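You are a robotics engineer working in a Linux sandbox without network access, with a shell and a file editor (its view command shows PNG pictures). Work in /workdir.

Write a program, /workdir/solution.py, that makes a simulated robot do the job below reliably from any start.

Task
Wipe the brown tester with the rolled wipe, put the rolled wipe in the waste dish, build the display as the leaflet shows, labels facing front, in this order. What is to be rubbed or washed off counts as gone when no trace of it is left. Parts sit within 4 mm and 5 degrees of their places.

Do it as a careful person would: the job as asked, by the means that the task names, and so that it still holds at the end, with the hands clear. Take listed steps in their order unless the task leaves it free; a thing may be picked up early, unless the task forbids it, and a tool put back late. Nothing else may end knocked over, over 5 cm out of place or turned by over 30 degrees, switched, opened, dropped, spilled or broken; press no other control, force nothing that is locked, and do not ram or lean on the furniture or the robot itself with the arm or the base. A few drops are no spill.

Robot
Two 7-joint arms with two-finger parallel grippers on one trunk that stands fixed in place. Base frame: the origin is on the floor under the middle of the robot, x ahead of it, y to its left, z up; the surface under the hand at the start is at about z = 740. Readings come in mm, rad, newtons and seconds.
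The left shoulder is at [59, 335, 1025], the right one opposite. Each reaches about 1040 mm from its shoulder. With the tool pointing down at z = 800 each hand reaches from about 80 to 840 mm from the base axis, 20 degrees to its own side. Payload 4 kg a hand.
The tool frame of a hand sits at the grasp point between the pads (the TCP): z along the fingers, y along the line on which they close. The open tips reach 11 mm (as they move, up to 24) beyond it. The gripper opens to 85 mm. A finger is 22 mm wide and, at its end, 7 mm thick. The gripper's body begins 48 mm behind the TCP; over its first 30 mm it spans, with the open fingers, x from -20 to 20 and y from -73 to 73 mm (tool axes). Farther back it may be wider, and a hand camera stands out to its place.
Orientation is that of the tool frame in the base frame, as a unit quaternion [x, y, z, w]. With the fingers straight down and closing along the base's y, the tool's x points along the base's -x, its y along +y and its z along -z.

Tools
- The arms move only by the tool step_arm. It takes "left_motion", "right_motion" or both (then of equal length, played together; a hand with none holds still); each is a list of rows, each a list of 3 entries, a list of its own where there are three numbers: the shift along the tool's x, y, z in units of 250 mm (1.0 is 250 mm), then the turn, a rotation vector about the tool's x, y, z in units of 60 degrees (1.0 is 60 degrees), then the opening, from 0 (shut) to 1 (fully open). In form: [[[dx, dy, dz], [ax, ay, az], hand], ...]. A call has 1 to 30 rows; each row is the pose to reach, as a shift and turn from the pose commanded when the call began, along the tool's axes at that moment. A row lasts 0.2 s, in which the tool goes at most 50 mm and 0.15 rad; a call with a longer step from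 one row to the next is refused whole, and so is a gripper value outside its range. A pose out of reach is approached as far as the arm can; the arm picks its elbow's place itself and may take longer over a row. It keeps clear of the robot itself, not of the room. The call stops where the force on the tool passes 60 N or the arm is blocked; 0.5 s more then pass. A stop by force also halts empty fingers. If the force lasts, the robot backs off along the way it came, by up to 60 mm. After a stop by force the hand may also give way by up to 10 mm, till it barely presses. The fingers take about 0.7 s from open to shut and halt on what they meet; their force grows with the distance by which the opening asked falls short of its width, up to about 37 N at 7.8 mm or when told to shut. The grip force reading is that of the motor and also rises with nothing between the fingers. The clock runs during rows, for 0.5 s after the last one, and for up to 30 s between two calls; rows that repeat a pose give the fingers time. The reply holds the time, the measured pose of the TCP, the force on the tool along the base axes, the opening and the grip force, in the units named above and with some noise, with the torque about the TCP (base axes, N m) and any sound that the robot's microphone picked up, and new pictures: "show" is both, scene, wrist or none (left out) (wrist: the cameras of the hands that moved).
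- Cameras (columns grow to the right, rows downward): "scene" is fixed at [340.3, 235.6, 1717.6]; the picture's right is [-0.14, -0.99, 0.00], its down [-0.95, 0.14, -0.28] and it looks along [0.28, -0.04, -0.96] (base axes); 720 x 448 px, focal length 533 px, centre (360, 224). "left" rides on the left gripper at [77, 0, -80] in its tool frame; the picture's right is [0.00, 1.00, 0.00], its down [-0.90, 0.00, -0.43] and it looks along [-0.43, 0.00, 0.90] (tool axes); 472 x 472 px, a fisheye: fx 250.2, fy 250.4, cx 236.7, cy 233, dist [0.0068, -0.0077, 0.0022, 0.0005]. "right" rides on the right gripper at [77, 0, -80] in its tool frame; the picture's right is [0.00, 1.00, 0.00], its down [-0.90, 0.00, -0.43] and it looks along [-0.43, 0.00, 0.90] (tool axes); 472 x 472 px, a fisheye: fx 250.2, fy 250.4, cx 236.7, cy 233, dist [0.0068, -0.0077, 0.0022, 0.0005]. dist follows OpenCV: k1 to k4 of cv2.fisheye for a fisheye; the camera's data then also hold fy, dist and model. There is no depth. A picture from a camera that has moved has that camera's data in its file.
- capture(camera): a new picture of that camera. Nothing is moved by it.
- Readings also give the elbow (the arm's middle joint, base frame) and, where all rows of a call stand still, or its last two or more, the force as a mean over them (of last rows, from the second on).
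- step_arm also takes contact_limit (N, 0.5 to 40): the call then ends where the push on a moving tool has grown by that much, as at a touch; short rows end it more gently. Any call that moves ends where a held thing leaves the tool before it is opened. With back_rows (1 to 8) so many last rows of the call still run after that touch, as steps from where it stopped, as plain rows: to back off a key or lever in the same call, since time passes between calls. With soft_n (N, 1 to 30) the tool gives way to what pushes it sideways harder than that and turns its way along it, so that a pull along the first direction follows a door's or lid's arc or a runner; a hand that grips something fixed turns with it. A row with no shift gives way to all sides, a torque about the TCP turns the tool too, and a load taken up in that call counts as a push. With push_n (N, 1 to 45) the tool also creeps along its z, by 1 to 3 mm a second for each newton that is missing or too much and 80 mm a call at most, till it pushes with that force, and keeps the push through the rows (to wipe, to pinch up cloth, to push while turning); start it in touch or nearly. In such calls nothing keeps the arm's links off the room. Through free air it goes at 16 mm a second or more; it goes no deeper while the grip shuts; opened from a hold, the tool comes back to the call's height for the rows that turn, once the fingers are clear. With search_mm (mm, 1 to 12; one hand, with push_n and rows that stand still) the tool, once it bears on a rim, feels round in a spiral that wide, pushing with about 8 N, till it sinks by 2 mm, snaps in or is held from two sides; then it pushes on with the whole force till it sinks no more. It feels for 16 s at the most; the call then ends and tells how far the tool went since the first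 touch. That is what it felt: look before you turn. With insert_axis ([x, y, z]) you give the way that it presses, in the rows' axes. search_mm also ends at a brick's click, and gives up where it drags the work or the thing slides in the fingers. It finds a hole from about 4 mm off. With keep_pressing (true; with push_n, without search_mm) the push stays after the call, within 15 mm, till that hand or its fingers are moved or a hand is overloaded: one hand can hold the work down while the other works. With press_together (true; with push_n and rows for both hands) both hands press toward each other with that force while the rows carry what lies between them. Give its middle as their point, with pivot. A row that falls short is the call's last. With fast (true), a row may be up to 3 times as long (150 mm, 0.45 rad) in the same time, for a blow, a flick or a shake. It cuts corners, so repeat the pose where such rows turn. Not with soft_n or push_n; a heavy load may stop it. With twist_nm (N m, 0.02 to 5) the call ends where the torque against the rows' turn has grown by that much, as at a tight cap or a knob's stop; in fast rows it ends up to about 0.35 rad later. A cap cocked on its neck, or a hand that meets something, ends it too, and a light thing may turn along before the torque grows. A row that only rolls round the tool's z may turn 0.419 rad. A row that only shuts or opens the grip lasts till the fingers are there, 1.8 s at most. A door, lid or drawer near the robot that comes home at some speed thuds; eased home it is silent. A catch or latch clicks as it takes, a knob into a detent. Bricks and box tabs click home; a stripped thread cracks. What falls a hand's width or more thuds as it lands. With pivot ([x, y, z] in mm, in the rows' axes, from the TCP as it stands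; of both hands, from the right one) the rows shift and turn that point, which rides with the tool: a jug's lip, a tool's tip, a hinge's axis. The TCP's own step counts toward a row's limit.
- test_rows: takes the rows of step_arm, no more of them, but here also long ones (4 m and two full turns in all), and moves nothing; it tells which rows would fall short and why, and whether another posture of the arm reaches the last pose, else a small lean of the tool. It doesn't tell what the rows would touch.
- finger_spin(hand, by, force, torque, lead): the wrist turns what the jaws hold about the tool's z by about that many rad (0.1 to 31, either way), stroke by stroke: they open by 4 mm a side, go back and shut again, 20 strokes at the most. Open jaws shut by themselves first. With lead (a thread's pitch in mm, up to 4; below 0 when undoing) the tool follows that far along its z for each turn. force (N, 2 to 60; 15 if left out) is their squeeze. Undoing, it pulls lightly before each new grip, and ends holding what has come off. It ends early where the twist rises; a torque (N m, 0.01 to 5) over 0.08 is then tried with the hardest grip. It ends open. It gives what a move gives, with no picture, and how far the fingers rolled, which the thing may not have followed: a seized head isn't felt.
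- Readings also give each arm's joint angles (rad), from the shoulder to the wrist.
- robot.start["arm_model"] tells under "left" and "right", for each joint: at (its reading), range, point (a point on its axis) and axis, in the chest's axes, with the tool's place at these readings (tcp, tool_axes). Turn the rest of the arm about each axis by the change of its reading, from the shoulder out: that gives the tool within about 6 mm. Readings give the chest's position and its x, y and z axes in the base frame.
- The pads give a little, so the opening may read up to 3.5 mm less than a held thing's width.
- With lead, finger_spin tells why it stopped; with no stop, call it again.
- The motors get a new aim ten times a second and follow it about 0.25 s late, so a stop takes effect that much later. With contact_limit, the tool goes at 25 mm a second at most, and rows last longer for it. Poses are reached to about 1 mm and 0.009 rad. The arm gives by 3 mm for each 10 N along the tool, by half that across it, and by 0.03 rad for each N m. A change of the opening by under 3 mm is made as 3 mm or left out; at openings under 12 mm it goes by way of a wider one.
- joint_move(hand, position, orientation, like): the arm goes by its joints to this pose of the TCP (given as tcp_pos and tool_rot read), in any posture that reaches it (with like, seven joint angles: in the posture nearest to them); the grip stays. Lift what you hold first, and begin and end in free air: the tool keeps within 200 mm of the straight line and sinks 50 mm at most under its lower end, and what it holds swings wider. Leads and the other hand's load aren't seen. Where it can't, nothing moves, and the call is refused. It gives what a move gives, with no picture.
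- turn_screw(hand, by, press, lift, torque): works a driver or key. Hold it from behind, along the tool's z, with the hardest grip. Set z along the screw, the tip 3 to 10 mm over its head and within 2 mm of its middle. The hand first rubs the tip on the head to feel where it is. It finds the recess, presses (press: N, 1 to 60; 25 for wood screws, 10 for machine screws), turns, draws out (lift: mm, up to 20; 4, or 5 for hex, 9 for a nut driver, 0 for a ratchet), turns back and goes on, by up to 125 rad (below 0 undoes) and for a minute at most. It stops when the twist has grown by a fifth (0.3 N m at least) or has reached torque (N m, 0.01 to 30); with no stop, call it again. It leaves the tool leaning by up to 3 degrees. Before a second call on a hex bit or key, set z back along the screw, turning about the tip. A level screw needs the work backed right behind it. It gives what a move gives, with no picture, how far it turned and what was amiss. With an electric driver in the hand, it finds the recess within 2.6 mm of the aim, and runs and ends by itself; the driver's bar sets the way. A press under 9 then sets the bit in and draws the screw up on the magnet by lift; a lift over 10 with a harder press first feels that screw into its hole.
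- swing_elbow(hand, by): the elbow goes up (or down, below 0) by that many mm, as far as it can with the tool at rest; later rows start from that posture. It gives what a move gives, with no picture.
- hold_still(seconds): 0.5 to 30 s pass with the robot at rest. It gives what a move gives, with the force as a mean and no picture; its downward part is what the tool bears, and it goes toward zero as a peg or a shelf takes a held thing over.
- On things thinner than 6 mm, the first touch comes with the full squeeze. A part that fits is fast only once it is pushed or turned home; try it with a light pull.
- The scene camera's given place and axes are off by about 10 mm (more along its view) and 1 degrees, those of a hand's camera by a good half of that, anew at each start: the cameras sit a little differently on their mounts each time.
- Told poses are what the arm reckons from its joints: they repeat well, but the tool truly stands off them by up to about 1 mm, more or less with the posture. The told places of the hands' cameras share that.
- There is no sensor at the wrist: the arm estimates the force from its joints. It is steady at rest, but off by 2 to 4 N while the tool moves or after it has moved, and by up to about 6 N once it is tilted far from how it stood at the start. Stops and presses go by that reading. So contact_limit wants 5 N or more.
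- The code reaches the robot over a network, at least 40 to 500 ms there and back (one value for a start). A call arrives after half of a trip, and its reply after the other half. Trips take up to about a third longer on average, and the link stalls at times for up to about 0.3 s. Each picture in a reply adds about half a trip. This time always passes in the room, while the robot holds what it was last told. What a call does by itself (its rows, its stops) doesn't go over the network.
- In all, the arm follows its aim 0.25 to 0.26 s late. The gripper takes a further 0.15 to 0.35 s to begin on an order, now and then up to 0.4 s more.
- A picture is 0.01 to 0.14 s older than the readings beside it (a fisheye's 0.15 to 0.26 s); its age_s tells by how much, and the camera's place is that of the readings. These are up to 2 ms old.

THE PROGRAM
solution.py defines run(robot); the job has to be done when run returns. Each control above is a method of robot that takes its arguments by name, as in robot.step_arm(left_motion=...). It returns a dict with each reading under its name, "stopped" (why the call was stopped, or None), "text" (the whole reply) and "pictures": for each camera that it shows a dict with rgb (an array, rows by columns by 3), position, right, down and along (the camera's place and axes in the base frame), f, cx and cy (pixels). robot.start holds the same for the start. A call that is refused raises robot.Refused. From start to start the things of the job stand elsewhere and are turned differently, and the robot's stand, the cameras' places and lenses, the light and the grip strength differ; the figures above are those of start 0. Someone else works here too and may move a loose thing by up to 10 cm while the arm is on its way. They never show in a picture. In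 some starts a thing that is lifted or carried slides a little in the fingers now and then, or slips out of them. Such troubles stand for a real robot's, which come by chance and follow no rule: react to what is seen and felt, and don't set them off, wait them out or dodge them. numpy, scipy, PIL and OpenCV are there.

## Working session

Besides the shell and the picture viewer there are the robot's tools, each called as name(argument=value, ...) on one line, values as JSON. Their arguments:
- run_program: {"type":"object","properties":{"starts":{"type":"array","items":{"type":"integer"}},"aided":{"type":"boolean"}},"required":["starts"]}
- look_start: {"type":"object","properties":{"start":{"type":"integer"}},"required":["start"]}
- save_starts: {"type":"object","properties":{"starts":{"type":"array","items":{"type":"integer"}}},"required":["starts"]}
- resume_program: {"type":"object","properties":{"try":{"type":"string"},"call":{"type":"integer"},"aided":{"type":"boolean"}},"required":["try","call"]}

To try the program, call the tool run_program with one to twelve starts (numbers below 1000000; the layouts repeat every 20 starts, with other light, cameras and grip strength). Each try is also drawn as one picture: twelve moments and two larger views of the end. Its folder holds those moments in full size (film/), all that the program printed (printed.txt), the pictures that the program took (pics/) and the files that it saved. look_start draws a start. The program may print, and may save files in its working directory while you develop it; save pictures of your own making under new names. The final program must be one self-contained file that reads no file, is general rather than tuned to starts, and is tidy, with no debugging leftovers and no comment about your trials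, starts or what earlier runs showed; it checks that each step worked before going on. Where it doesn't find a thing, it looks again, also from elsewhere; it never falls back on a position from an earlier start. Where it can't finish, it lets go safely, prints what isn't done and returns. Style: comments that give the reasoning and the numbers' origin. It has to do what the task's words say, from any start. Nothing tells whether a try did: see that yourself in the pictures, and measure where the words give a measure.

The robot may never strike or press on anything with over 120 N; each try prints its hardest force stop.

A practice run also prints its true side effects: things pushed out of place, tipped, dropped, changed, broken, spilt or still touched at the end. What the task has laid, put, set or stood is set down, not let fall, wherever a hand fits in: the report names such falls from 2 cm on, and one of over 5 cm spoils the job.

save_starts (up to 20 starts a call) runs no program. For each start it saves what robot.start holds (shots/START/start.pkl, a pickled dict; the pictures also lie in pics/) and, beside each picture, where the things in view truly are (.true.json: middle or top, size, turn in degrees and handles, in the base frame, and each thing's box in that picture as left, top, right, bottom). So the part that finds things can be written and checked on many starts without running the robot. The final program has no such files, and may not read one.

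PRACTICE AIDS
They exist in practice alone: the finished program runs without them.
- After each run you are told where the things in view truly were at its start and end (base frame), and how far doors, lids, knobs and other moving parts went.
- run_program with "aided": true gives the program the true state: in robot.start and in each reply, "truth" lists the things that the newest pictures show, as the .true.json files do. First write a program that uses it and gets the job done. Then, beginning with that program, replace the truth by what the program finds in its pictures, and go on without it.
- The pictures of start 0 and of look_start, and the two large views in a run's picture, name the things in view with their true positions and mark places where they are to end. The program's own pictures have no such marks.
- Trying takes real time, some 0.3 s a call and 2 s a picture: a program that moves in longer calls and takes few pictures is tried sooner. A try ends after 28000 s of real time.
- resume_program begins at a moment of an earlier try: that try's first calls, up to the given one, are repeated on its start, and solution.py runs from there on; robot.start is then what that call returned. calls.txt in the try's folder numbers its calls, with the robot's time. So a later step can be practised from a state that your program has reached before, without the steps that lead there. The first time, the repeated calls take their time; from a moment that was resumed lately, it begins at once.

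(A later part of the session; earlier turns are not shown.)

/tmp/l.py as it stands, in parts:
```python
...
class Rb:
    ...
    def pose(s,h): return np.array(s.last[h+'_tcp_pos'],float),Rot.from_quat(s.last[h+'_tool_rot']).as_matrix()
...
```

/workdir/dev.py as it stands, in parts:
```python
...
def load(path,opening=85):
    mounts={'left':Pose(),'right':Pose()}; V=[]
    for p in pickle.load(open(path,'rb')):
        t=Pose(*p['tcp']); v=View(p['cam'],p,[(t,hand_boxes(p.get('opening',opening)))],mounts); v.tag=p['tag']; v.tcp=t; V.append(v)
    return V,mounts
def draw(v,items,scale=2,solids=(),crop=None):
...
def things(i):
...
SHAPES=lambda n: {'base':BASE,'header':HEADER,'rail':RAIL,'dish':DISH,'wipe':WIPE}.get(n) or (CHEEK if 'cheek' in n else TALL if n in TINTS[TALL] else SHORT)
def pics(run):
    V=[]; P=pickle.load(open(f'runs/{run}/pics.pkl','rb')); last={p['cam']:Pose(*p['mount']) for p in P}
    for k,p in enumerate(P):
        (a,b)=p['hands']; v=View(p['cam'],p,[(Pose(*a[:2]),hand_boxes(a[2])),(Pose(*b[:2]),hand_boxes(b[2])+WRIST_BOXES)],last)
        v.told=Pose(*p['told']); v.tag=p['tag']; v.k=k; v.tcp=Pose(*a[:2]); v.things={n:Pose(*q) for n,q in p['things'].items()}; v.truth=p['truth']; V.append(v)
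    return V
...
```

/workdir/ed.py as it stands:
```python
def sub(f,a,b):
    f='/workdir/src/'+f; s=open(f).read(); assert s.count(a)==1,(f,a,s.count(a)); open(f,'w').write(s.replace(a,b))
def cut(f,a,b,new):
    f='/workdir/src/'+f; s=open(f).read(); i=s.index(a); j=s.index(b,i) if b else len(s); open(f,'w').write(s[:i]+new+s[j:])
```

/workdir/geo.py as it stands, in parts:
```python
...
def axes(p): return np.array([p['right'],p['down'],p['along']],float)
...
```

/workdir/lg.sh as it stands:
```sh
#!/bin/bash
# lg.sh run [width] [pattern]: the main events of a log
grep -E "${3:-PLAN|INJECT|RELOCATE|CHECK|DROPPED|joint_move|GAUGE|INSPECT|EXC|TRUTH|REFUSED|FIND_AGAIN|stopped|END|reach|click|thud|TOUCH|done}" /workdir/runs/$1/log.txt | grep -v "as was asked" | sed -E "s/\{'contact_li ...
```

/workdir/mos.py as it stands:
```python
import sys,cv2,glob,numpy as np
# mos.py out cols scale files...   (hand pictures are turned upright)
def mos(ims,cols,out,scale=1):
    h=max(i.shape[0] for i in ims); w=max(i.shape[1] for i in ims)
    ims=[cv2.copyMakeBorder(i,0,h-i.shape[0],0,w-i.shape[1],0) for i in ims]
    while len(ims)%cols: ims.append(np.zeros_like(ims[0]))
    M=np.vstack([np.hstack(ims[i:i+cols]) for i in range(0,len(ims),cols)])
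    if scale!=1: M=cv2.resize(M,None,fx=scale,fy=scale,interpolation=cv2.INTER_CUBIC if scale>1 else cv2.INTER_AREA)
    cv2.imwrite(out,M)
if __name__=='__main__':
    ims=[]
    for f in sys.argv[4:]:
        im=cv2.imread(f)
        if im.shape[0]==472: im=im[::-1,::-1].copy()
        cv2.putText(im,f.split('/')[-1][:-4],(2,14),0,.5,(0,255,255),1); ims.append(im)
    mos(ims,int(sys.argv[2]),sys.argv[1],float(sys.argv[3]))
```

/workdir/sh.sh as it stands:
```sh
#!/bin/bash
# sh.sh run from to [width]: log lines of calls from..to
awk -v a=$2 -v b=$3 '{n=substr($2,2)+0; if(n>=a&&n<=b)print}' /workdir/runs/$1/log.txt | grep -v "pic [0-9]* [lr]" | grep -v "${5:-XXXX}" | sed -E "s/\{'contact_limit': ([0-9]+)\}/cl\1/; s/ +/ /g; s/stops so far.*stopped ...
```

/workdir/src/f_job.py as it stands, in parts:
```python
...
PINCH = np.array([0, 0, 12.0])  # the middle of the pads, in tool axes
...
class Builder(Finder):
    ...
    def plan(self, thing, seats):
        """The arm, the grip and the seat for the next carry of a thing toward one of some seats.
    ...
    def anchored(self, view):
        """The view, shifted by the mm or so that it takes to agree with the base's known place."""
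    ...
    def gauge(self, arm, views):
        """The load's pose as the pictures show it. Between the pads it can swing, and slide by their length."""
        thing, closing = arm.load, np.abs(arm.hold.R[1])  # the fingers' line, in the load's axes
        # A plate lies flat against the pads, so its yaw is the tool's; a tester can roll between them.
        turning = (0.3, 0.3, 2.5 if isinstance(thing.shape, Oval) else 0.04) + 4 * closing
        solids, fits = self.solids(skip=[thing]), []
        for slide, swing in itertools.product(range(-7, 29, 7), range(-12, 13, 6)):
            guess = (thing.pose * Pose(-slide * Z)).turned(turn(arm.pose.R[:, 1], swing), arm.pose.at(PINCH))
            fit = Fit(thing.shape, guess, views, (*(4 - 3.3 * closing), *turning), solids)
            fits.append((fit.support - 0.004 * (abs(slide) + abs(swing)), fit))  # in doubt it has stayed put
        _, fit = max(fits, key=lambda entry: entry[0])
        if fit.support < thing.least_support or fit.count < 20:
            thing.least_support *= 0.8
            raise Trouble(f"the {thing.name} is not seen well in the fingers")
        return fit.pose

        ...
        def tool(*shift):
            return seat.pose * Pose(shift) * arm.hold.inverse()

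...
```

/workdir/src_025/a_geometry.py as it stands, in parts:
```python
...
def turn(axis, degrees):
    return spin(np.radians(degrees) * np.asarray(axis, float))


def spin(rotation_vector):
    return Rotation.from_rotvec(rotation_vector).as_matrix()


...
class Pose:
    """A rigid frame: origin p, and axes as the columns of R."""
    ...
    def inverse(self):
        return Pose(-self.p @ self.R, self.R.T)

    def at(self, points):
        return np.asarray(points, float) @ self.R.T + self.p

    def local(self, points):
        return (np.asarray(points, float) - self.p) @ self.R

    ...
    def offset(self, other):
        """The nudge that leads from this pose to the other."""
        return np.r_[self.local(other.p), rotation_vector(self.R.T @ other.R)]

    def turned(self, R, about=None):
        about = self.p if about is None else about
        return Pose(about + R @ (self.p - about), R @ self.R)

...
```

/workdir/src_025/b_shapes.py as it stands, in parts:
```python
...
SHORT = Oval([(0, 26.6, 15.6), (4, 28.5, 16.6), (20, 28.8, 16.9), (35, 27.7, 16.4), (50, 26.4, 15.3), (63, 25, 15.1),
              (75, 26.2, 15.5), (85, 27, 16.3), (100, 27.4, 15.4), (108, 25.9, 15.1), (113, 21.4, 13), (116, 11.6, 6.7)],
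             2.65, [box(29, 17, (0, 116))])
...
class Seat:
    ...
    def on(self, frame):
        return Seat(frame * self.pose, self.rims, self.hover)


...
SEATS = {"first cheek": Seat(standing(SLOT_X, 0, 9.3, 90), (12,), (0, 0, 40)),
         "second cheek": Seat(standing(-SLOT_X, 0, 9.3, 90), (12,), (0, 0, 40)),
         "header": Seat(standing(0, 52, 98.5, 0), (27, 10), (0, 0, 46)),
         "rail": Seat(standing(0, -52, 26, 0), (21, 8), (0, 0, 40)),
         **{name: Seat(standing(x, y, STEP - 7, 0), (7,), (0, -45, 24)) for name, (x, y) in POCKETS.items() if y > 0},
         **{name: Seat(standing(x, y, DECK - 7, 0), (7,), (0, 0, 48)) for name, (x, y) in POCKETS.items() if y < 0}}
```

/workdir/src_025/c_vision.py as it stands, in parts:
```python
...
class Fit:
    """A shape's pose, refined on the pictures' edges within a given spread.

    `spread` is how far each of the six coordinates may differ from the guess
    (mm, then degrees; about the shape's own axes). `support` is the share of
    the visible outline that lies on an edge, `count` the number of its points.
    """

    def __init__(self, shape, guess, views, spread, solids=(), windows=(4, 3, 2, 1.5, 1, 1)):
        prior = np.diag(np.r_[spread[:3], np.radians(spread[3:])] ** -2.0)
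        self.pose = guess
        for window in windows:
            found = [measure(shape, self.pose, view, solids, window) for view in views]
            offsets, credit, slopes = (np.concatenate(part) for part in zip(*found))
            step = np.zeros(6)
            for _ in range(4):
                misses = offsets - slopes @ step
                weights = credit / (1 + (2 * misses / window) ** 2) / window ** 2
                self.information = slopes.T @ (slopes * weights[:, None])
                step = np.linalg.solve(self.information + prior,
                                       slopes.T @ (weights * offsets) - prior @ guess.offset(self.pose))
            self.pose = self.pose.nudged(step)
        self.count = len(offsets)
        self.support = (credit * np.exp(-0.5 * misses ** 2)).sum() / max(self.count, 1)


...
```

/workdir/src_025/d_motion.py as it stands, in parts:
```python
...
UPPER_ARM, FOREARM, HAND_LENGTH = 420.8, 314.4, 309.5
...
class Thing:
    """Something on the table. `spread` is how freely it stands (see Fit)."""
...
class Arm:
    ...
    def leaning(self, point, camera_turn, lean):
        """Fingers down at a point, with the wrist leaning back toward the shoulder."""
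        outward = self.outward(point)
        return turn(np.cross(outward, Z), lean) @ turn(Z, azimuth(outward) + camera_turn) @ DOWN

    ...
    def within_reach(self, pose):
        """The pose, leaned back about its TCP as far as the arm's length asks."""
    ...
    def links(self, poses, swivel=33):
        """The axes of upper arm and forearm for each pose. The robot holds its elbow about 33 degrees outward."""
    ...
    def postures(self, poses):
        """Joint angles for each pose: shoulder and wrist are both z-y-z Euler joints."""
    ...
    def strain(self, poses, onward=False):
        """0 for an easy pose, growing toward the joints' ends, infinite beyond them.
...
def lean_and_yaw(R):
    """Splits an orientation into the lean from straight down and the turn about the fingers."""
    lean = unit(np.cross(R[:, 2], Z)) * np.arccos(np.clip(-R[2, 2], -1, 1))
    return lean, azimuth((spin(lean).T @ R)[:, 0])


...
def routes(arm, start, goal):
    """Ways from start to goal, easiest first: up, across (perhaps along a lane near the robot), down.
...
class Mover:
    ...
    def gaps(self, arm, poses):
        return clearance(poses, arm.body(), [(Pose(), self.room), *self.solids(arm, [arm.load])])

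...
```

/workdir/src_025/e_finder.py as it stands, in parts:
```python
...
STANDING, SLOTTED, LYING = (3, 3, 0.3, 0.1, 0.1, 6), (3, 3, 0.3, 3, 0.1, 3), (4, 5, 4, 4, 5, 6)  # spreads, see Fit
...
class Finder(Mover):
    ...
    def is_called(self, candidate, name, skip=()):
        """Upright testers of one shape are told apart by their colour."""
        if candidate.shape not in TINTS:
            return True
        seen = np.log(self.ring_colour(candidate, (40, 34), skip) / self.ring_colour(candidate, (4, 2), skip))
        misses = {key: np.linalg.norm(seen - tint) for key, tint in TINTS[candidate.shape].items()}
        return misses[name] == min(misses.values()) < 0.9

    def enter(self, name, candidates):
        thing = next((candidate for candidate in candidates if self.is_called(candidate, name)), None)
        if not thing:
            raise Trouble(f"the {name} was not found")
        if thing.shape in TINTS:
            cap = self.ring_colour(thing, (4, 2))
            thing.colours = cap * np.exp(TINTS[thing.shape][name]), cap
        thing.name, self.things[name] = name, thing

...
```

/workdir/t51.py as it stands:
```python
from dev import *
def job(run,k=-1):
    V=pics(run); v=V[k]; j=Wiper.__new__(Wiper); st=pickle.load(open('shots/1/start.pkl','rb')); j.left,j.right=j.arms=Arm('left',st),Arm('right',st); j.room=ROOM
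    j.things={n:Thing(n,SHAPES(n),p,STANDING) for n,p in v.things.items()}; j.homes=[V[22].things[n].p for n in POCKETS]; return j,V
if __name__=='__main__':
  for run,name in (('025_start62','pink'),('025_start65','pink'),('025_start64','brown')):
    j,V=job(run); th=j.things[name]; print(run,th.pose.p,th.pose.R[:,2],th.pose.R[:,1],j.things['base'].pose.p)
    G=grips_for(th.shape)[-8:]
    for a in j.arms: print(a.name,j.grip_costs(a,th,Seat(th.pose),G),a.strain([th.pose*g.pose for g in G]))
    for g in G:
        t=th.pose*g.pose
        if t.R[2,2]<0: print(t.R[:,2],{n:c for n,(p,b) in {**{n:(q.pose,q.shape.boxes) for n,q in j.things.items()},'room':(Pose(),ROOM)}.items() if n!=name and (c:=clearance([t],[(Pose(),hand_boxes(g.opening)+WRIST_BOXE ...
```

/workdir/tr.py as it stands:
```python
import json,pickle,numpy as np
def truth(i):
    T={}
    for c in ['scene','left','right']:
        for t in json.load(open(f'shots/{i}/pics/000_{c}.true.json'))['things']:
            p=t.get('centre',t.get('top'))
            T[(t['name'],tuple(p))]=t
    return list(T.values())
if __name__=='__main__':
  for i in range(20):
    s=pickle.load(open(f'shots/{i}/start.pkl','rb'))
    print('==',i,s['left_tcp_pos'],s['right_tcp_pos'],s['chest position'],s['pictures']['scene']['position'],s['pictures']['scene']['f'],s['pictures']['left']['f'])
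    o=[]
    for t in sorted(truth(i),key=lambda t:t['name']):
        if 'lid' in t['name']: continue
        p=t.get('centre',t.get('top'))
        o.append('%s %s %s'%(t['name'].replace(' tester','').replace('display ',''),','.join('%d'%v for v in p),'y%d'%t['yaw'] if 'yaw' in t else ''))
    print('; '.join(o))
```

```bash
cd /workdir; python3 - <<'E'
from ed import *
sub('e_finder.py','''        thing = next((candidate for candidate in candidates if self.is_called(candidate, name)), None)
''','''        thing = next((each for each in candidates if not each.name and self.is_called(each, name)), None)
''')
E
cat > t53.py <<'E'
from t51 import *
j,V=job('026_start78'); v=V[-1]; a=j.right; a.pose=a.aim=v.tcp; a.joints=np.array([-0.6,0.9,-1.4,2.1,1.8,1.2,1.6]); a.gap=71
L=j.left; pt=np.array([450,520,1010.]); L.pose=L.aim=Pose(pt,L.leaning(pt,60,0)); L.elbow=L.shoulder+UPPER_ARM*L.links([L.pose])[0][0][:,2]
th=j.things['grey']; print(th.pose.p,th.pose.yaw,a.postures([a.aim]),lean_and_yaw(a.aim.R))
arm,g,seat=j.plan(th,[SEATS['grey'].on(j.things['base'].pose)]); a.opening=g.opening; goal=a.within_reach(th.pose*g.pose+60*Z); print(a.postures([goal]),lean_and_yaw(goal.R),j.gaps(a,[a.aim,goal]))
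for k,rows in enumerate(routes(a,a.aim,goal)):
    s=a.strain(rows,True)
    if k in(0,1,10,30): print(k,s.round(1),j.gaps(a,rows).min())
    if k==0: print(a.postures(rows)[::2])
E
python3 t53.py;  ./sh.sh 026_start72 181 192 200 | grep -E "GAUGE|travel|lift"
```

```text
[ 639.97 -349.13  747.96] -86.70519374990815 [[-0.53  0.61 -1.08  2.13  1.65  0.87  1.51]] (array([-0.19, -0.65,  0.  ]), np.float64(-179.87861068203102))
[[-0.38  0.85 -0.76  1.18  0.56  1.31  2.86]] (array([ 0., -0.,  0.]), np.float64(-176.7052006293954)) [40.   35.15]
0 [0.  0.  0.  0.  0.2 0.4 inf inf] 33.89751079221939
[[-0.53  0.61 -1.08  2.13  1.65  0.87  1.51]
 [-0.55  0.63 -1.01  1.87  1.16  0.84  2.1 ]
 [-0.48  0.71 -0.89  1.56  0.78  1.01  2.56]
 [-0.38  0.85 -0.76  1.18  0.56  1.31  2.86]]
1 [0.  0.  0.  0.1 0.2 0.4 inf inf] 35.15411574638766
10 [0.  0.  0.  0.  0.1 0.3 0.5 inf inf inf inf] 35.15411574638766
30 [0.  0.  0.  0.  0.  0.  0.  0.  0.1 0.3 0.5 inf inf inf inf inf inf inf inf inf] 35.15411574638766
#181 park/travel L25 [466.5 495.7 991.4] o18.4 F[-0.2 -1. 0.4] q[-1. 0.5 -0.9 1.6 0.4 1.2 -0.7] 
#182 park/travel L8 [450.8 520.4 1009.3] o18.4 F[-0.5 0. 0.4] q[-0.9 0.4 -0.7 1.6 0.3 1.3 -1.3] 
#184 put_aside/lift R2 [462.4 32.2 853.8] o54.4 F[0. -0.7 -1.7] q[-0.1 0.9 -0.8 2.3 -0.1 -0.5 0.6] 
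#185 place/travel R8 [505.8 104.1 892.5] o54.4 F[-2. 0. 0.1] q[0.8 0.9 0.1 1. -0.1 1.3 0.1] 
#186 place/travel R17 [594.2 -169.4 892.8] o54.4 F[-0.2 0.4 0.5] q[0.5 0.7 0.3 1.3 -0.2 1.1 -0.2] 
#187 look/travel L27 [451.5 183.5 997.5] o18.4 F[-0.8 0.7 0.6] q[-0.9 0.6 -1.7 2.1 1.1 0.8 -0. ] 
#188 look/travel L28 [453.9 -151.1 984.8] o18.4 F[-1.7 1.9 3.2] q[0.6 0.7 -1. 2. 2. 1.2 1.6] 
#190 GAUGE brown pic 42 sup 0.41 slide [3.7 0.5 1.8 -0.1 -8. 2.5]
```

```bash
cd /workdir; grep -h GAUGE runs/026_start7*/log.txt | grep brown | sed -E 's/^ *[0-9.]+ //; s/GAUGE brown//; s/ +/ /g' | awk '{printf "%s | ", $0; if(NR%2==0)print ""}' | head -40; python3 - <<'E'
from dev import *
V=pics('026_start72'); P=pickle.load(open('runs/026_start72/pics.pkl','rb')); f=Pose(*P[42]['fit'])
ims=[draw(V[k],[(SHORT,f)],scale=2,crop=200) for k in (42,43,44,45)]
cv2.imwrite('v/a.png',np.hstack(ims))
E
```

```text
#60 pic 21 sup 0.67 slide [-0.5 0.5 1.2 0.1 -0.2 -1.1] | #117 pic 32 sup 0.61 slide [ 1.4 -0.6 1.6 -0. 1.3 0. ] | 
#119 pic 33 sup 0.58 slide [-1.8 0.2 1.1 -0. 5.9 1. ] | #129 pic 34 sup 0.64 slide [-2.6 0.1 1.2 -0.2 9.9 2.3] | 
#138 pic 35 sup 0.63 slide [ 0.3 -0.1 1.5 0.1 -0. 0.9] | #140 pic 36 sup 0.67 slide [-0.5 0.6 0.7 0.1 1.5 2.8] | 
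#150 pic 37 sup 0.64 slide [0.3 1.1 3. 0.3 2.9 2.4] | #160 pic 38 sup 0.60 slide [1. 1.3 2.7 0.2 1.5 3.3] | 
#169 pic 39 sup 0.49 slide [-0.1 1.5 2.9 0.2 1.9 2.8] | #190 pic 42 sup 0.41 slide [ 3.7 0.5 1.8 -0.1 -8. 2.5] | 
#61 pic 21 sup 0.67 slide [-0.8 0.3 0.8 0.1 -0. -0.8] | #122 pic 32 sup 0.62 slide [ 0.6 -1.2 0.3 -0.2 -1.2 -0. ] | 
#124 pic 33 sup 0.64 slide [-1.5 0.2 -0.1 0. 1.6 0.4] | #134 pic 34 sup 0.65 slide [-1.9 0.3 -0.2 0.1 1.7 2.5] | 
#143 pic 35 sup 0.64 slide [ 0.8 -0.8 -0.2 -0. -2.1 1.1] | #145 pic 36 sup 0.67 slide [ 1. 0.1 -0.6 0. -0.4 2.3] | 
#155 pic 37 sup 0.71 slide [ 0.7 -0.7 -0.6 -0.2 -0.5 2. ] | #164 pic 38 sup 0.70 slide [ 0.3 -0. -0.5 0.1 1. 1.7] | 
#185 pic 41 sup 0.75 slide [-0.2 -0.6 -0.1 0.2 0.5 1.2] | #471 pic 115 sup 0.65 slide [ 0. -0.1 1.3 -0.6 -0.3 -2.3] | 
#63 pic 21 sup 0.65 slide [ 0.4 0. 1. 0.1 0.1 -1.6] | #122 pic 32 sup 0.61 slide [ 0.3 0.4 0.4 0.2 -1.5 -0.7] | 
#124 pic 33 sup 0.61 slide [-0.7 0.4 0.1 0.1 1.1 1.7] | #134 pic 34 sup 0.62 slide [-0.4 0. -0.3 -0. 0.9 2.4] | 
#143 pic 35 sup 0.71 slide [ 0. 0.5 0. 0.3 -0.5 0.9] | #145 pic 36 sup 0.67 slide [-0.8 -0.5 -0.3 -0.1 0.9 1.9] | 
#155 pic 37 sup 0.68 slide [-0.6 -0.9 -0.1 -0.2 0.7 1.7] | #164 pic 38 sup 0.71 slide [ 1. -1.7 0.2 -0.3 -0.2 1.2] | 
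#185 pic 41 sup 0.74 slide [ 1.5 0.2 0.3 0.4 -1.7 0.5] | #423 pic 102 sup 0.59 slide [ 0.6 0.3 -0.2 -0.6 -0.2 -1.1] | 
#59 pic 21 sup 0.65 slide [ 0.2 0.2 0.7 -0. -0.2 -1.6] | #118 pic 32 sup 0.64 slide [-0.3 -0.8 1.6 -0.2 0.9 0.3] | 
#120 pic 33 sup 0.65 slide [-2.8 0.4 1.4 0.1 3.3 1.6] | #130 pic 34 sup 0.69 slide [-2.4 0.2 1.3 0. 2.6 2.2] | 
#139 pic 35 sup 0.69 slide [ 0. -1.2 1.3 -0.1 -2.2 1.5] | #141 pic 36 sup 0.73 slide [ 0.8 -0. 0.8 -0. -0.7 2.1] | 
#151 pic 37 sup 0.72 slide [ 1.2 -0.3 0.8 -0.1 -0.7 1.6] | #160 pic 38 sup 0.72 slide [-1.6 1. 1.1 -0.1 2.3 1. ] | 
#181 pic 41 sup 0.73 slide [-1.2 -1.3 0.2 -0.7 1.9 1.1] | #396 pic 96 sup 0.64 slide [-0.8 0. 0.1 0. 0.2 -0.3] | 
#60 pic 21 sup 0.68 slide [-0.2 -0.4 0.4 0.1 0.1 -0.8] | #119 pic 32 sup 0.57 slide [ 1.9 -2.1 -0.1 -0.3 -1.8 0.9] | 
#121 pic 33 sup 0.59 slide [-2.2 0.4 -0.2 0.1 1.5 0.6] | #131 pic 34 sup 0.60 slide [-2.1 0.1 -0.3 0. 1.3 1.6] | 
#140 pic 35 sup 0.63 slide [ 2.6 -1.7 0.3 -0.1 -4.1 0.8] | #142 pic 36 sup 0.65 slide [ 2.7 0.4 -0.4 0.1 -1.4 1.5] | 
#152 pic 37 sup 0.65 slide [ 2.6 0.9 -0.4 0.2 -1.1 1.5] | #161 pic 38 sup 0.70 slide [ 0.8 1.9 -0.3 0.3 2. 0.5] | 
#182 pic 41 sup 0.76 slide [-1.1 -0.7 -0.5 0. 2.3 0.6] | #403 pic 96 sup 0.63 slide [-0.2 -0.6 -0.3 -0.4 -0.3 -1.8] | 
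#57 pic 21 sup 0.65 slide [ 0.7 0.1 0.8 0. -0.3 -2.2] | #113 pic 32 sup 0.63 slide [-1.3 0.2 0.6 0. -0.6 -0.4] | 
#115 pic 33 sup 0.64 slide [-2.2 0.5 0.7 0.1 1.4 0.7] | #125 pic 34 sup 0.66 slide [-2.4 0.5 1.1 0.1 1.8 2.5] | 
#134 pic 35 sup 0.69 slide [-1. 0.4 0.7 0.2 -1.7 1.1] | #136 pic 36 sup 0.64 slide [-2.1 0.1 0.2 0. -0.2 2.4] | 
#146 pic 37 sup 0.66 slide [-1.6 -0.2 0.4 -0.1 -0.5 2.7] | #155 pic 38 sup 0.70 slide [-1.9 -2. 0.3 -0.3 -0.3 1.4] | 
#177 pic 41 sup 0.75 slide [ 0.1 -2.8 -1.4 -0.3 0.3 0.8] | #394 pic 96 sup 0.64 slide [ 0.5 0.7 0.9 -1. -0.2 -6.3] | 
```

View /workdir/v/a.png

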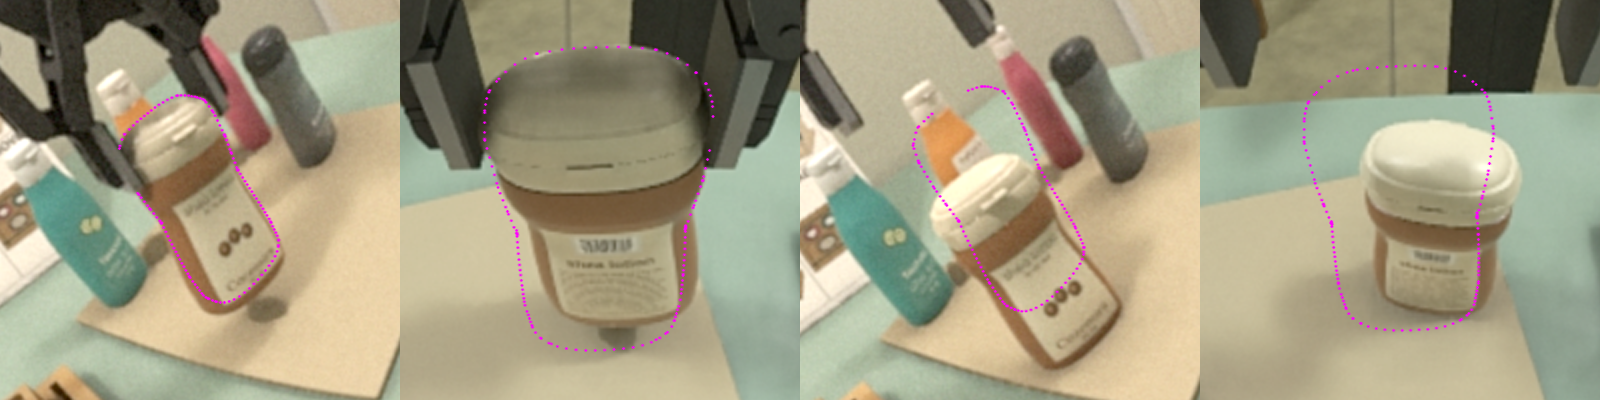

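```bash
cd /workdir; ls runs/026_start75; cat runs/026_start75/printed.txt | head -3; for r in 75 77 78 79; do echo == $r; ./lg.sh 026_start$r 150 "GAUGE|INSPECT|PLAN" | grep -E "pink|teal|orange|brown|grey" | awk '/PLAN (pink|teal)/{f=1} f' | sed -E 's/^#[0-9]+ //; s/ -> .*//; s/GAUGE [a-z]+ pic [0-9]+//; s/INSPECT [a-z]+ //; s/\[ /[/' | tr '\n' ' ' | sed 's/PLAN/\n/g' | cut -c1-330; done
```

```text
calls.txt
film
film.png
log.txt
pics
pics.pkl
printed.txt
solution.py
== 75

 pink right tilt 36 width 29  sup 0.73 slide [-1.4 1.2 2. 0.4 -0.1 -0.2] True off [-1.8 -1.3 -0.3 -0.9 1.2 -2.9] 
 teal right tilt 12 width 29  sup 0.59 slide [0.8 1. 0.2 0.5 -0.5 -1.1] 
 teal left tilt 12 width 29  sup 0.64 slide [-0.7 -0.6 0.2 -0.2 -0.1 0.5] True off [-1.1 0.9 0.1 1.1 0.6 -1.9] 
 orange right tilt 12 width 29  sup 0.68 slide [-0. 0.4 0.5 0.1 -0.3 0.3] True off [0.5 0.8 0.2 0.7 0. -2.5] 
 brown left tilt 12 width 55  sup 0.59 slide [0.6 0.3 -0.2 -0.6 -0.2 -1.1] True off [2. 1.5 0. 0.9 -0.7 -0. ] 
 grey right tilt 12 width 55  sup 0.60 slide [0.6 -0.3 0.3 0.3 -0.4 2.4] True off [-0. -1.6 -1.3 -1. -0.1 1. ] True off [-1.3 -1.7 -0.1 -0.9 1. -3.8] True off [-1.4 1.4 0.1 1.1 0.6 -2.8] True off [0.3 0. 0.1 0.6 -0. -0.7] True off [2.2 0.9 0.2 0.9 -0.7 1.1] True off [-0.3 -1.4 -1.3 -1. -0.1 -0.7] 
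== 77

 pink right tilt 12 width 29  sup 0.71 slide [-0.1 -0.8 0.2 0.3 -0.1 -1.6] True off [-0.3 -0.9 0.1 -0.4 0.4 0.7] 
 teal right tilt 12 width 29  sup 0.70 slide [-0.6 -0.6 0.1 0.3 -0.1 -2.4] True off [-0.2 0.3 -0. 0.5 0. -0.1] 
 orange right tilt 12 width 29  sup 0.77 slide [0.3 -0.9 0.2 -0.1 -0.5 -0.5] True off [-1.1 0.5 0.2 0.7 -0. -2. ] 
 brown right tilt 12 width 55  sup 0.64 slide [-0.8 0. 0.1 0. 0.2 -0.3] True off [-1. -0.7 0.4 -0.1 0.6 1.9] 
 grey right tilt 24 width 55  sup 0.63 slide [0.2 -0.6 0.7 0.2 -0.4 0.1] True off [-0.4 1.3 -0.5 0.7 0.3 -1.4] True off [-0.1 -0.9 -0. -0.4 0.4 -0.3] True off [-0.5 -0.4 0.1 0.5 -0. -0.3] True off [-1.5 -0.5 0.2 0.6 -0.1 -0.5] True off [-0.4 -0.5 0.2 -0.1 0.6 -0.1] True off [-0.8 0.1 -0.5 0.7 0.4 -0.4] 
== 78

 pink right tilt 12 width 29  sup 0.68 slide [-0.6 0.1 -0.5 -0.1 -0.2 -1.2] True off [-1.3 -1. 0.3 0.4 0. -0.2] 
 teal right tilt 12 width 29  sup 0.69 slide [-0.6 -0. 0.4 0.3 0.4 -0.8] True off [1. 1.8 0.3 1.1 -0.1 -1.1] 
 orange right tilt 12 width 29  sup 0.73 slide [-0.1 0.2 -0.1 0.5 -0.4 -0.8] True off [0.5 1.7 0.3 1.4 -0.2 -2.6] 
 brown right tilt 12 width 55  sup 0.63 slide [-0.2 -0.6 -0.3 -0.4 -0.3 -1.8] True off [1. 0.8 0.2 0.6 -1. 0.9] 
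 grey right tilt 0 width 55 
 grey right tilt 0 width 55 
 grey right tilt 0 width 55 
 grey right tilt 0 width 55 
 grey right tilt 0 width 55 
 grey right tilt 0 width 55 
 grey right tilt 0 width 55 
 grey right tilt 0 width 55 
== 79

 pink right tilt 12 width 29  sup 0.75 slide [-0.5 -1. -0.2 0.4 -0. -2.6] True off [-0. -0.8 0.3 0.6 -0.2 0.2] 
 teal right tilt 0 width 29  sup 0.73 slide [2.4 -1.6 0.8 -0.2 -0.7 -1.1] True off [0.8 0.9 0.3 0.7 -0.4 -0.2] 
 orange right tilt 12 width 29  sup 0.73 slide [-0.4 -1.5 -0.4 0.1 -0.2 -2. ] True off [-0.6 0.3 0.3 0.5 -0.2 -1.6] 
 brown right tilt 12 width 55  sup 0.64 slide [0.5 0.7 0.9 -1. -0.2 -6.3] True off [0.5 0.8 0.4 -0.1 -0.8 -0.8] 
 grey right tilt 24 width 55  sup 0.49 slide [5.4 -2.1 -1.6 0.9 -9. -3.2]  sup 0.50 slide [4.5 -1.4 -0.1 0.7 -2.6 -1.1] True off [1.7 2. -1.4 0.7 -0.5 -1.5] True off [0.1 -0.6 0.3 0.6 -0.2 0.9] True off [0.7 0.7 0.3 0.6 -0.4 -0.8] True off [-1. -0.3 0.4 0.4 -0.2 -1.5] True off [1.1 0.8 0.4 -0.1 -0.8 -1.7] True off [2. 1.7 -1. 0.
```

```bash
cd /workdir; python3 - <<'E'
from ed import *
sub('c_vision.py','''    `spread` is how far each of the six coordinates may differ from the guess
    (mm, then degrees; about the shape's own axes). `support` is the share of
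    the visible outline that lies on an edge, `count` the number of its points.
    """

    def __init__(self, shape, guess, views, spread, solids=(), windows=(4, 3, 2, 1.5, 1, 1)):
        prior = np.diag(np.r_[spread[:3], np.radians(spread[3:])] ** -2.0)
''','''    `spread` is how far the point `pivot` may shift from the guess (mm), and the shape turn
    (degrees), all in the shape's own axes. `support` is the share of the visible outline
    that lies on an edge, `count` the number of its points.
    """

    def __init__(self, shape, guess, views, spread, solids=(), windows=(4, 3, 2, 1.5, 1, 1), pivot=(0, 0, 0)):
        effect = np.eye(6)
        effect[:3, 3:] = np.cross(np.eye(3), pivot).T
        prior = effect.T @ np.diag(np.r_[spread[:3], np.radians(spread[3:])] ** -2.0) @ effect
''')
cut('f_job.py','''        # A plate lies flat against the pads''','''        _, fit = max(fits''','''        # A plate lies flat against the pads, so its yaw is the tool's; a tester can roll and tip between them.
        turning = ((1.5, 1.5, 2.5) if isinstance(thing.shape, Oval) else (0.3, 0.3, 0.04)) + 4 * closing
        solids, pinch, fits = self.solids(skip=[thing]), arm.pose.at(PINCH), []
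        for slide, swing in itertools.product(range(-7, 29, 7), range(-12, 13, 6)):
            guess = (thing.pose + -slide * Z).turned(turn(arm.pose.R[:, 1], swing), pinch)
            fit = Fit(thing.shape, guess, views, (*(4 - 3.3 * closing), *turning), solids, pivot=guess.local(pinch))
            fits.append((fit.support - 0.004 * (abs(slide) + abs(swing)), fit))  # in doubt it has stayed put
''')
E
cat > t54.py <<'E'
# new gauge against the logged one
from t51 import *
import types
for run in sys.argv[1:]:
    V=pics(run); P=pickle.load(open(f'runs/{run}/pics.pkl','rb')); j,_=job(run)
    for k,p in enumerate(P):
        if 'fit' not in p: continue
        old=Pose(*p['fit']); v=V[k]; name=min(v.things,key=lambda n:np.linalg.norm(v.things[n].p-old.p))
        vs=[v] if 'watch' in v.tag or 'side_view' not in v.tag else [v,V[k+1]]
        j.things={n:Thing(n,SHAPES(n),q,STANDING) for n,q in v.things.items()}; th=j.things[name]
        if 'watch' not in v.tag: vs=[j.anchored(w) for w in vs]
        h=p['hands'][1 if len(vs)==2 or 'watch' in v.tag else 0]; tool=Pose(*h[:2])
        a=types.SimpleNamespace(load=th,pose=tool,hold=tool.inverse()*th.pose); new=j.gauge(a,vs)
        sup=lambda q:Fit(th.shape,q,vs,(.1,)*6,j.solids(skip=[th]),(1,)).support
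        d=old.offset(new)*[1,1,1,57.3,57.3,57.3]
        if np.abs(d).max()>.8: print(run[-2:],k,name,len(vs),'%.2f %.2f'%(sup(old),sup(new)),d.round(1))
E
python3 t54.py 026_start72 026_start75 & python3 t54.py 026_start79 026_start74 > v/o.txt; wait; cat v/o.txt
```

```text
72 32 brown 1 0.61 0.61 [ 0.7 -2.2 -0.3 -1.7 -0.5 -0.2]
72 34 brown 1 0.64 0.64 [ 1.   0.  -0.1  0.1 -0.6 -0.1]
72 36 brown 1 0.67 0.68 [-1.1 -0.  -0.  -0.1  0.7 -0.3]
72 37 brown 1 0.64 0.64 [-4.5  0.1 -0.1  0.1  2.7  1.1]
72 38 brown 1 0.60 0.63 [-1.6  0.   0.  -0.   1.1 -0.6]
72 39 brown 1 0.49 0.59 [-5.1 11.  -0.1  8.   3.4 -1.9]
72 42 brown 2 0.41 0.72 [-8.2 -9.5  1.  -5.8  5.3 -1.6]
79 33 brown 1 0.64 0.66 [-1.5 -0.1 -0.  -0.1  1.   0.2]
79 36 brown 1 0.64 0.65 [ 2.1 -0.1  0.  -0.1 -1.3 -0.3]
79 37 brown 1 0.66 0.67 [-1.5  0.1 -0.   0.   0.8  0.1]
79 38 brown 1 0.70 0.73 [ 0.9 -2.7  0.2 -1.9 -0.8 -0.9]
79 103 grey 2 0.49 0.50 [  1.7 -14.6   3.9  -9.8  -2.8  -2. ]
79 105 grey 2 0.50 0.60 [-5.1 -9.8  7.5 -7.3  3.9  0.1]
74 33 brown 1 0.64 0.64 [-1.2 -0.1  0.1 -0.1  0.7  0.5]
74 34 brown 1 0.65 0.68 [ 1.7  0.1 -0.1  0.1 -0.9 -0.2]
74 78 pink 2 0.90 0.62 [ 1.3  5.9  4.7  4.4 -0.5 -1.7]Traceback (most recent call last):
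  File "/workdir/t54.py", line 13, in <module>
    a=types.SimpleNamespace(load=th,pose=tool,hold=tool.inverse()*th.pose); new=j.gauge(a,vs)
                                                                                ~~~~~~~^^^^^^
  File "<string>", line 1370, in gauge
dev.Trouble: the pink is not seen well in the fingers
Traceback (most recent call last):
  File "/workdir/t54.py", line 13, in <module>
    a=types.SimpleNamespace(load=th,pose=tool,hold=tool.inverse()*th.pose); new=j.gauge(a,vs)
                                                                                ~~~~~~~^^^^^^
  File "<string>", line 1370, in gauge
dev.Trouble: the pink is not seen well in the fingers
```

```bash
cd /workdir; python3 - <<'E'
from ed import *
cut('f_job.py','''        # A plate lies flat against the pads''','''        _, fit = max(fits''','''        # A plate lies flat against the pads, so its yaw is the tool's; a tester can roll and tip between them.
        turning, tips = ((1.5, 1.5, 2.5), (0, 8, -8)) if isinstance(thing.shape, Oval) else ((0.3, 0.3, 0.04), (0,))
        spread = *(4 - 3.3 * closing), *(turning + 4 * closing)
        solids, pinch, fits = self.solids(skip=[thing]), arm.pose.at(PINCH), []
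        for slide, swing, tip in itertools.product(range(-7, 29, 7), range(-12, 13, 6), tips):
            guess = (thing.pose + -slide * Z).turned(spin(np.radians(arm.pose.R @ (tip, swing, 0))), pinch)
            fit = Fit(thing.shape, guess, views, spread, solids, pivot=guess.local(pinch))
            fits.append((fit.support - 0.004 * (abs(slide) + abs(swing) + abs(tip)), fit))  # in doubt it has stayed put
''')
E
cat >> t54.py <<'E'
        if k in (103,105) and run[-2:]=='79': IM+=[draw(w,[(th.shape,new)],scale=2,crop=200) for w in vs]
if IM: cv2.imwrite('v/a.png',np.hstack(IM))
E
sed -i 's/^import types/import types; IM=[]/' t54.py
time python3 t54.py 026_start72 026_start77 & python3 t54.py 026_start79 026_start78 > v/o.txt; wait; cat v/o.txt
```

```text
72 32 brown 1 0.61 0.61 [ 0.7 -2.2 -0.3 -1.7 -0.5 -0.2]
72 34 brown 1 0.64 0.64 [ 1.   0.  -0.1  0.1 -0.6 -0.1]
72 36 brown 1 0.67 0.68 [-1.1 -0.  -0.  -0.1  0.7 -0.3]
72 37 brown 1 0.64 0.64 [-4.5  0.1 -0.1  0.1  2.7  1.1]
72 38 brown 1 0.60 0.63 [-1.6  0.   0.  -0.   1.1 -0.6]
72 39 brown 1 0.49 0.59 [-5.1 11.  -0.1  8.   3.4 -1.9]
72 42 brown 2 0.41 0.72 [-8.2 -9.5  1.  -5.8  5.3 -1.6]
79 33 brown 1 0.64 0.66 [-1.5 -0.1 -0.  -0.1  1.   0.2]
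79 36 brown 1 0.64 0.65 [ 2.1 -0.1  0.  -0.1 -1.3 -0.3]
79 37 brown 1 0.66 0.67 [-1.5  0.1 -0.   0.   0.8  0.1]
79 38 brown 1 0.70 0.73 [ 0.9 -2.7  0.2 -1.9 -0.8 -0.9]
79 103 grey 2 0.49 0.50 [  1.7 -14.6   3.9  -9.8  -2.8  -2. ]
79 105 grey 2 0.50 0.60 [-5.1 -9.8  7.5 -7.3  3.9  0.1]
78 32 brown 1 0.57 0.52 [ 1.  -1.7 -0.1 -1.2 -1.2  0.6]
78 33 brown 1 0.59 0.60 [-0.8  0.   0.1  0.   0.5 -0.2]
78 34 brown 1 0.60 0.61 [ 0.9  0.1 -0.   0.1 -0.6 -0.1]
78 35 brown 1 0.63 0.65 [ 0.6 -1.9 -0.2 -1.3 -0.5  0.4]
78 76 pink 2 0.68 0.69 [-0.5 -0.3  0.2 -0.2  0.3  1.2]Traceback (most recent call last):
  File "/workdir/t54.py", line 13, in <module>
    a=types.SimpleNamespace(load=th,pose=tool,hold=tool.inverse()*th.pose); new=j.gauge(a,vs)
                                                                                ~~~~~~~^^^^^^
  File "<string>", line 1371, in gauge
dev.Trouble: the pink is not seen well in the fingers

real	0m32.494s
user	0m30.226s
sys	0m0.462s
```

View /workdir/v/a.png

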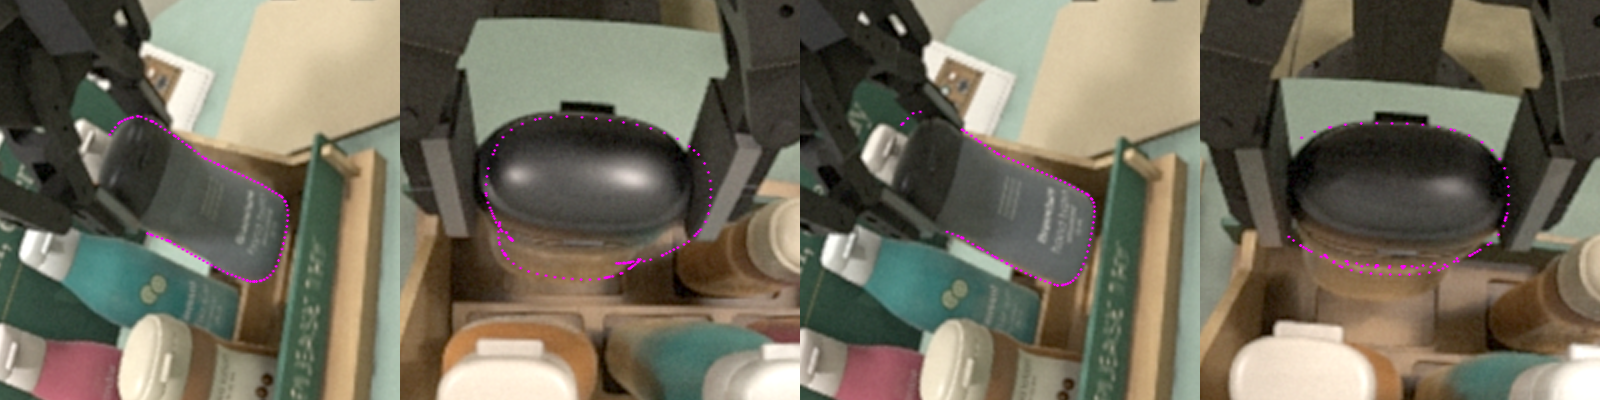

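```bash
cd /workdir; ./sh.sh 026_start79 418 440 170 | grep -vE "settle|anchored"; cat > t55.py <<'E'
from t51 import *
V=pics('026_start79'); P=pickle.load(open('runs/026_start79/pics.pkl','rb')); j,_=job('026_start79'); IM=[]
for k in (103,105):
    v=V[k]; j.things={n:Thing(n,SHAPES(n),q,STANDING) for n,q in v.things.items()}; th=j.things['grey']; vs=[j.anchored(w) for w in (v,V[k+1])]
    IM.append(np.hstack([draw(w,[(SHORT,q)],scale=2.5,crop=190) for q in (th.pose,Pose(*P[k]['fit'])) for w in vs]))
cv2.imwrite('v/a.png',np.vstack(IM))
E
python3 t55.py
```

```text
#418 look/travel L7 [428.5 -21.1 955.6] o13.9 F[-0.7 2. -1.1] q[0. 0.9 -1.5 2.1 1.7 1.3 2.4] 
#420 GAUGE grey pic 103 sup 0.49 slide [5.4 -2.1 -1.6 0.9 -9. -3.2]
#422 place/move cl8 R4 [600.8 -21.7 868.9] o54.4 F[3.2 -1.2 -0.3] q[0. 1.3 -1.5 1.4 1.5 1.5 -1.3] TOUCH3
#423 place/move R3 [599.4 -22.4 882.6] o54.4 F[0.6 0.4 -1.3] q[0. 1.2 -1.5 1.4 1.5 1.5 -1.3] 
#424 place/travel R5 [598.7 -23.3 911.7] o54.4 F[1.1 0.4 1.1] q[0. 1.2 -1.6 1.3 1.5 1.6 -1.3] 
#425 travel/move L2 [428. -22.4 956.7] o13.9 F[-1.2 1.5 -1.4] q[0.1 0.9 -1.5 2.1 1.7 1.3 2.4] 
#427 GAUGE grey pic 105 sup 0.50 slide [4.5 -1.4 -0.1 0.7 -2.6 -1.1]
#431 place/move cl8 R4 [600. -22.9 862.9] o54.4 F[0.2 2. 1.3] q[-0. 1.2 -1.5 1.5 1.6 1.5 -1.5] TOUCH4
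#432 release/set_opening R1 [600. -22.8 862.9] o70.4 F[0.1 2.3 1.2] q[-0. 1.2 -1.5 1.5 1.6 1.5 -1.5] 
#433 release/lift R5 [600.1 -23. 923.1] o70.4 F[1.5 0.6 -0.1] q[0. 1.2 -1.5 1.4 1.5 1.5 -1.4] 
#434 look/travel L7 [460.6 -7.5 929.3] o13.9 F[-1.5 0.4 0.2] q[-0. 1. -1.5 2.1 1.8 1.3 2. ] 
#436 FIT carry/refit SHORT [107, 108] sup 0.64 n 195 (602.8 -26.1 752.6 y-91.5 t0.8) d [1.6 1.4 -2.4 0.4 -0.4 -1.4]
#436 IS_SEATED INSPECT grey True off [1.7 2. -1.4 0.7 -0.5 -1.5]
#436 INSTALL grey done
#437 park/travel R25 [450.3 -520. 1010. ] o70.4 F[1.4 0.7 2.1] q[-1.2 1. -1.8 1.5 1. 1.8 -1.9] 
#438 insist/review joint_move R0 [450.2 -520.3 1009.9] o70.4 F[0.3 0.6 0. ] q[-1.1 0.5 -1. 1.6 0.5 1.3 -1.5] 
#439 look/travel L24 [517.7 62.6 957.4] o13.9 F[0.4 1. -2.6] q[-0.4 1.3 -1.9 2. 1.7 1.3 -0.3] 
#440 look/travel L23 [573.9 132.1 984.1] o13.9 F[-0.3 1.2 -1.9] q[-0.6 1.4 -2. 1.7 1.4 1.3 -2.5] 
```

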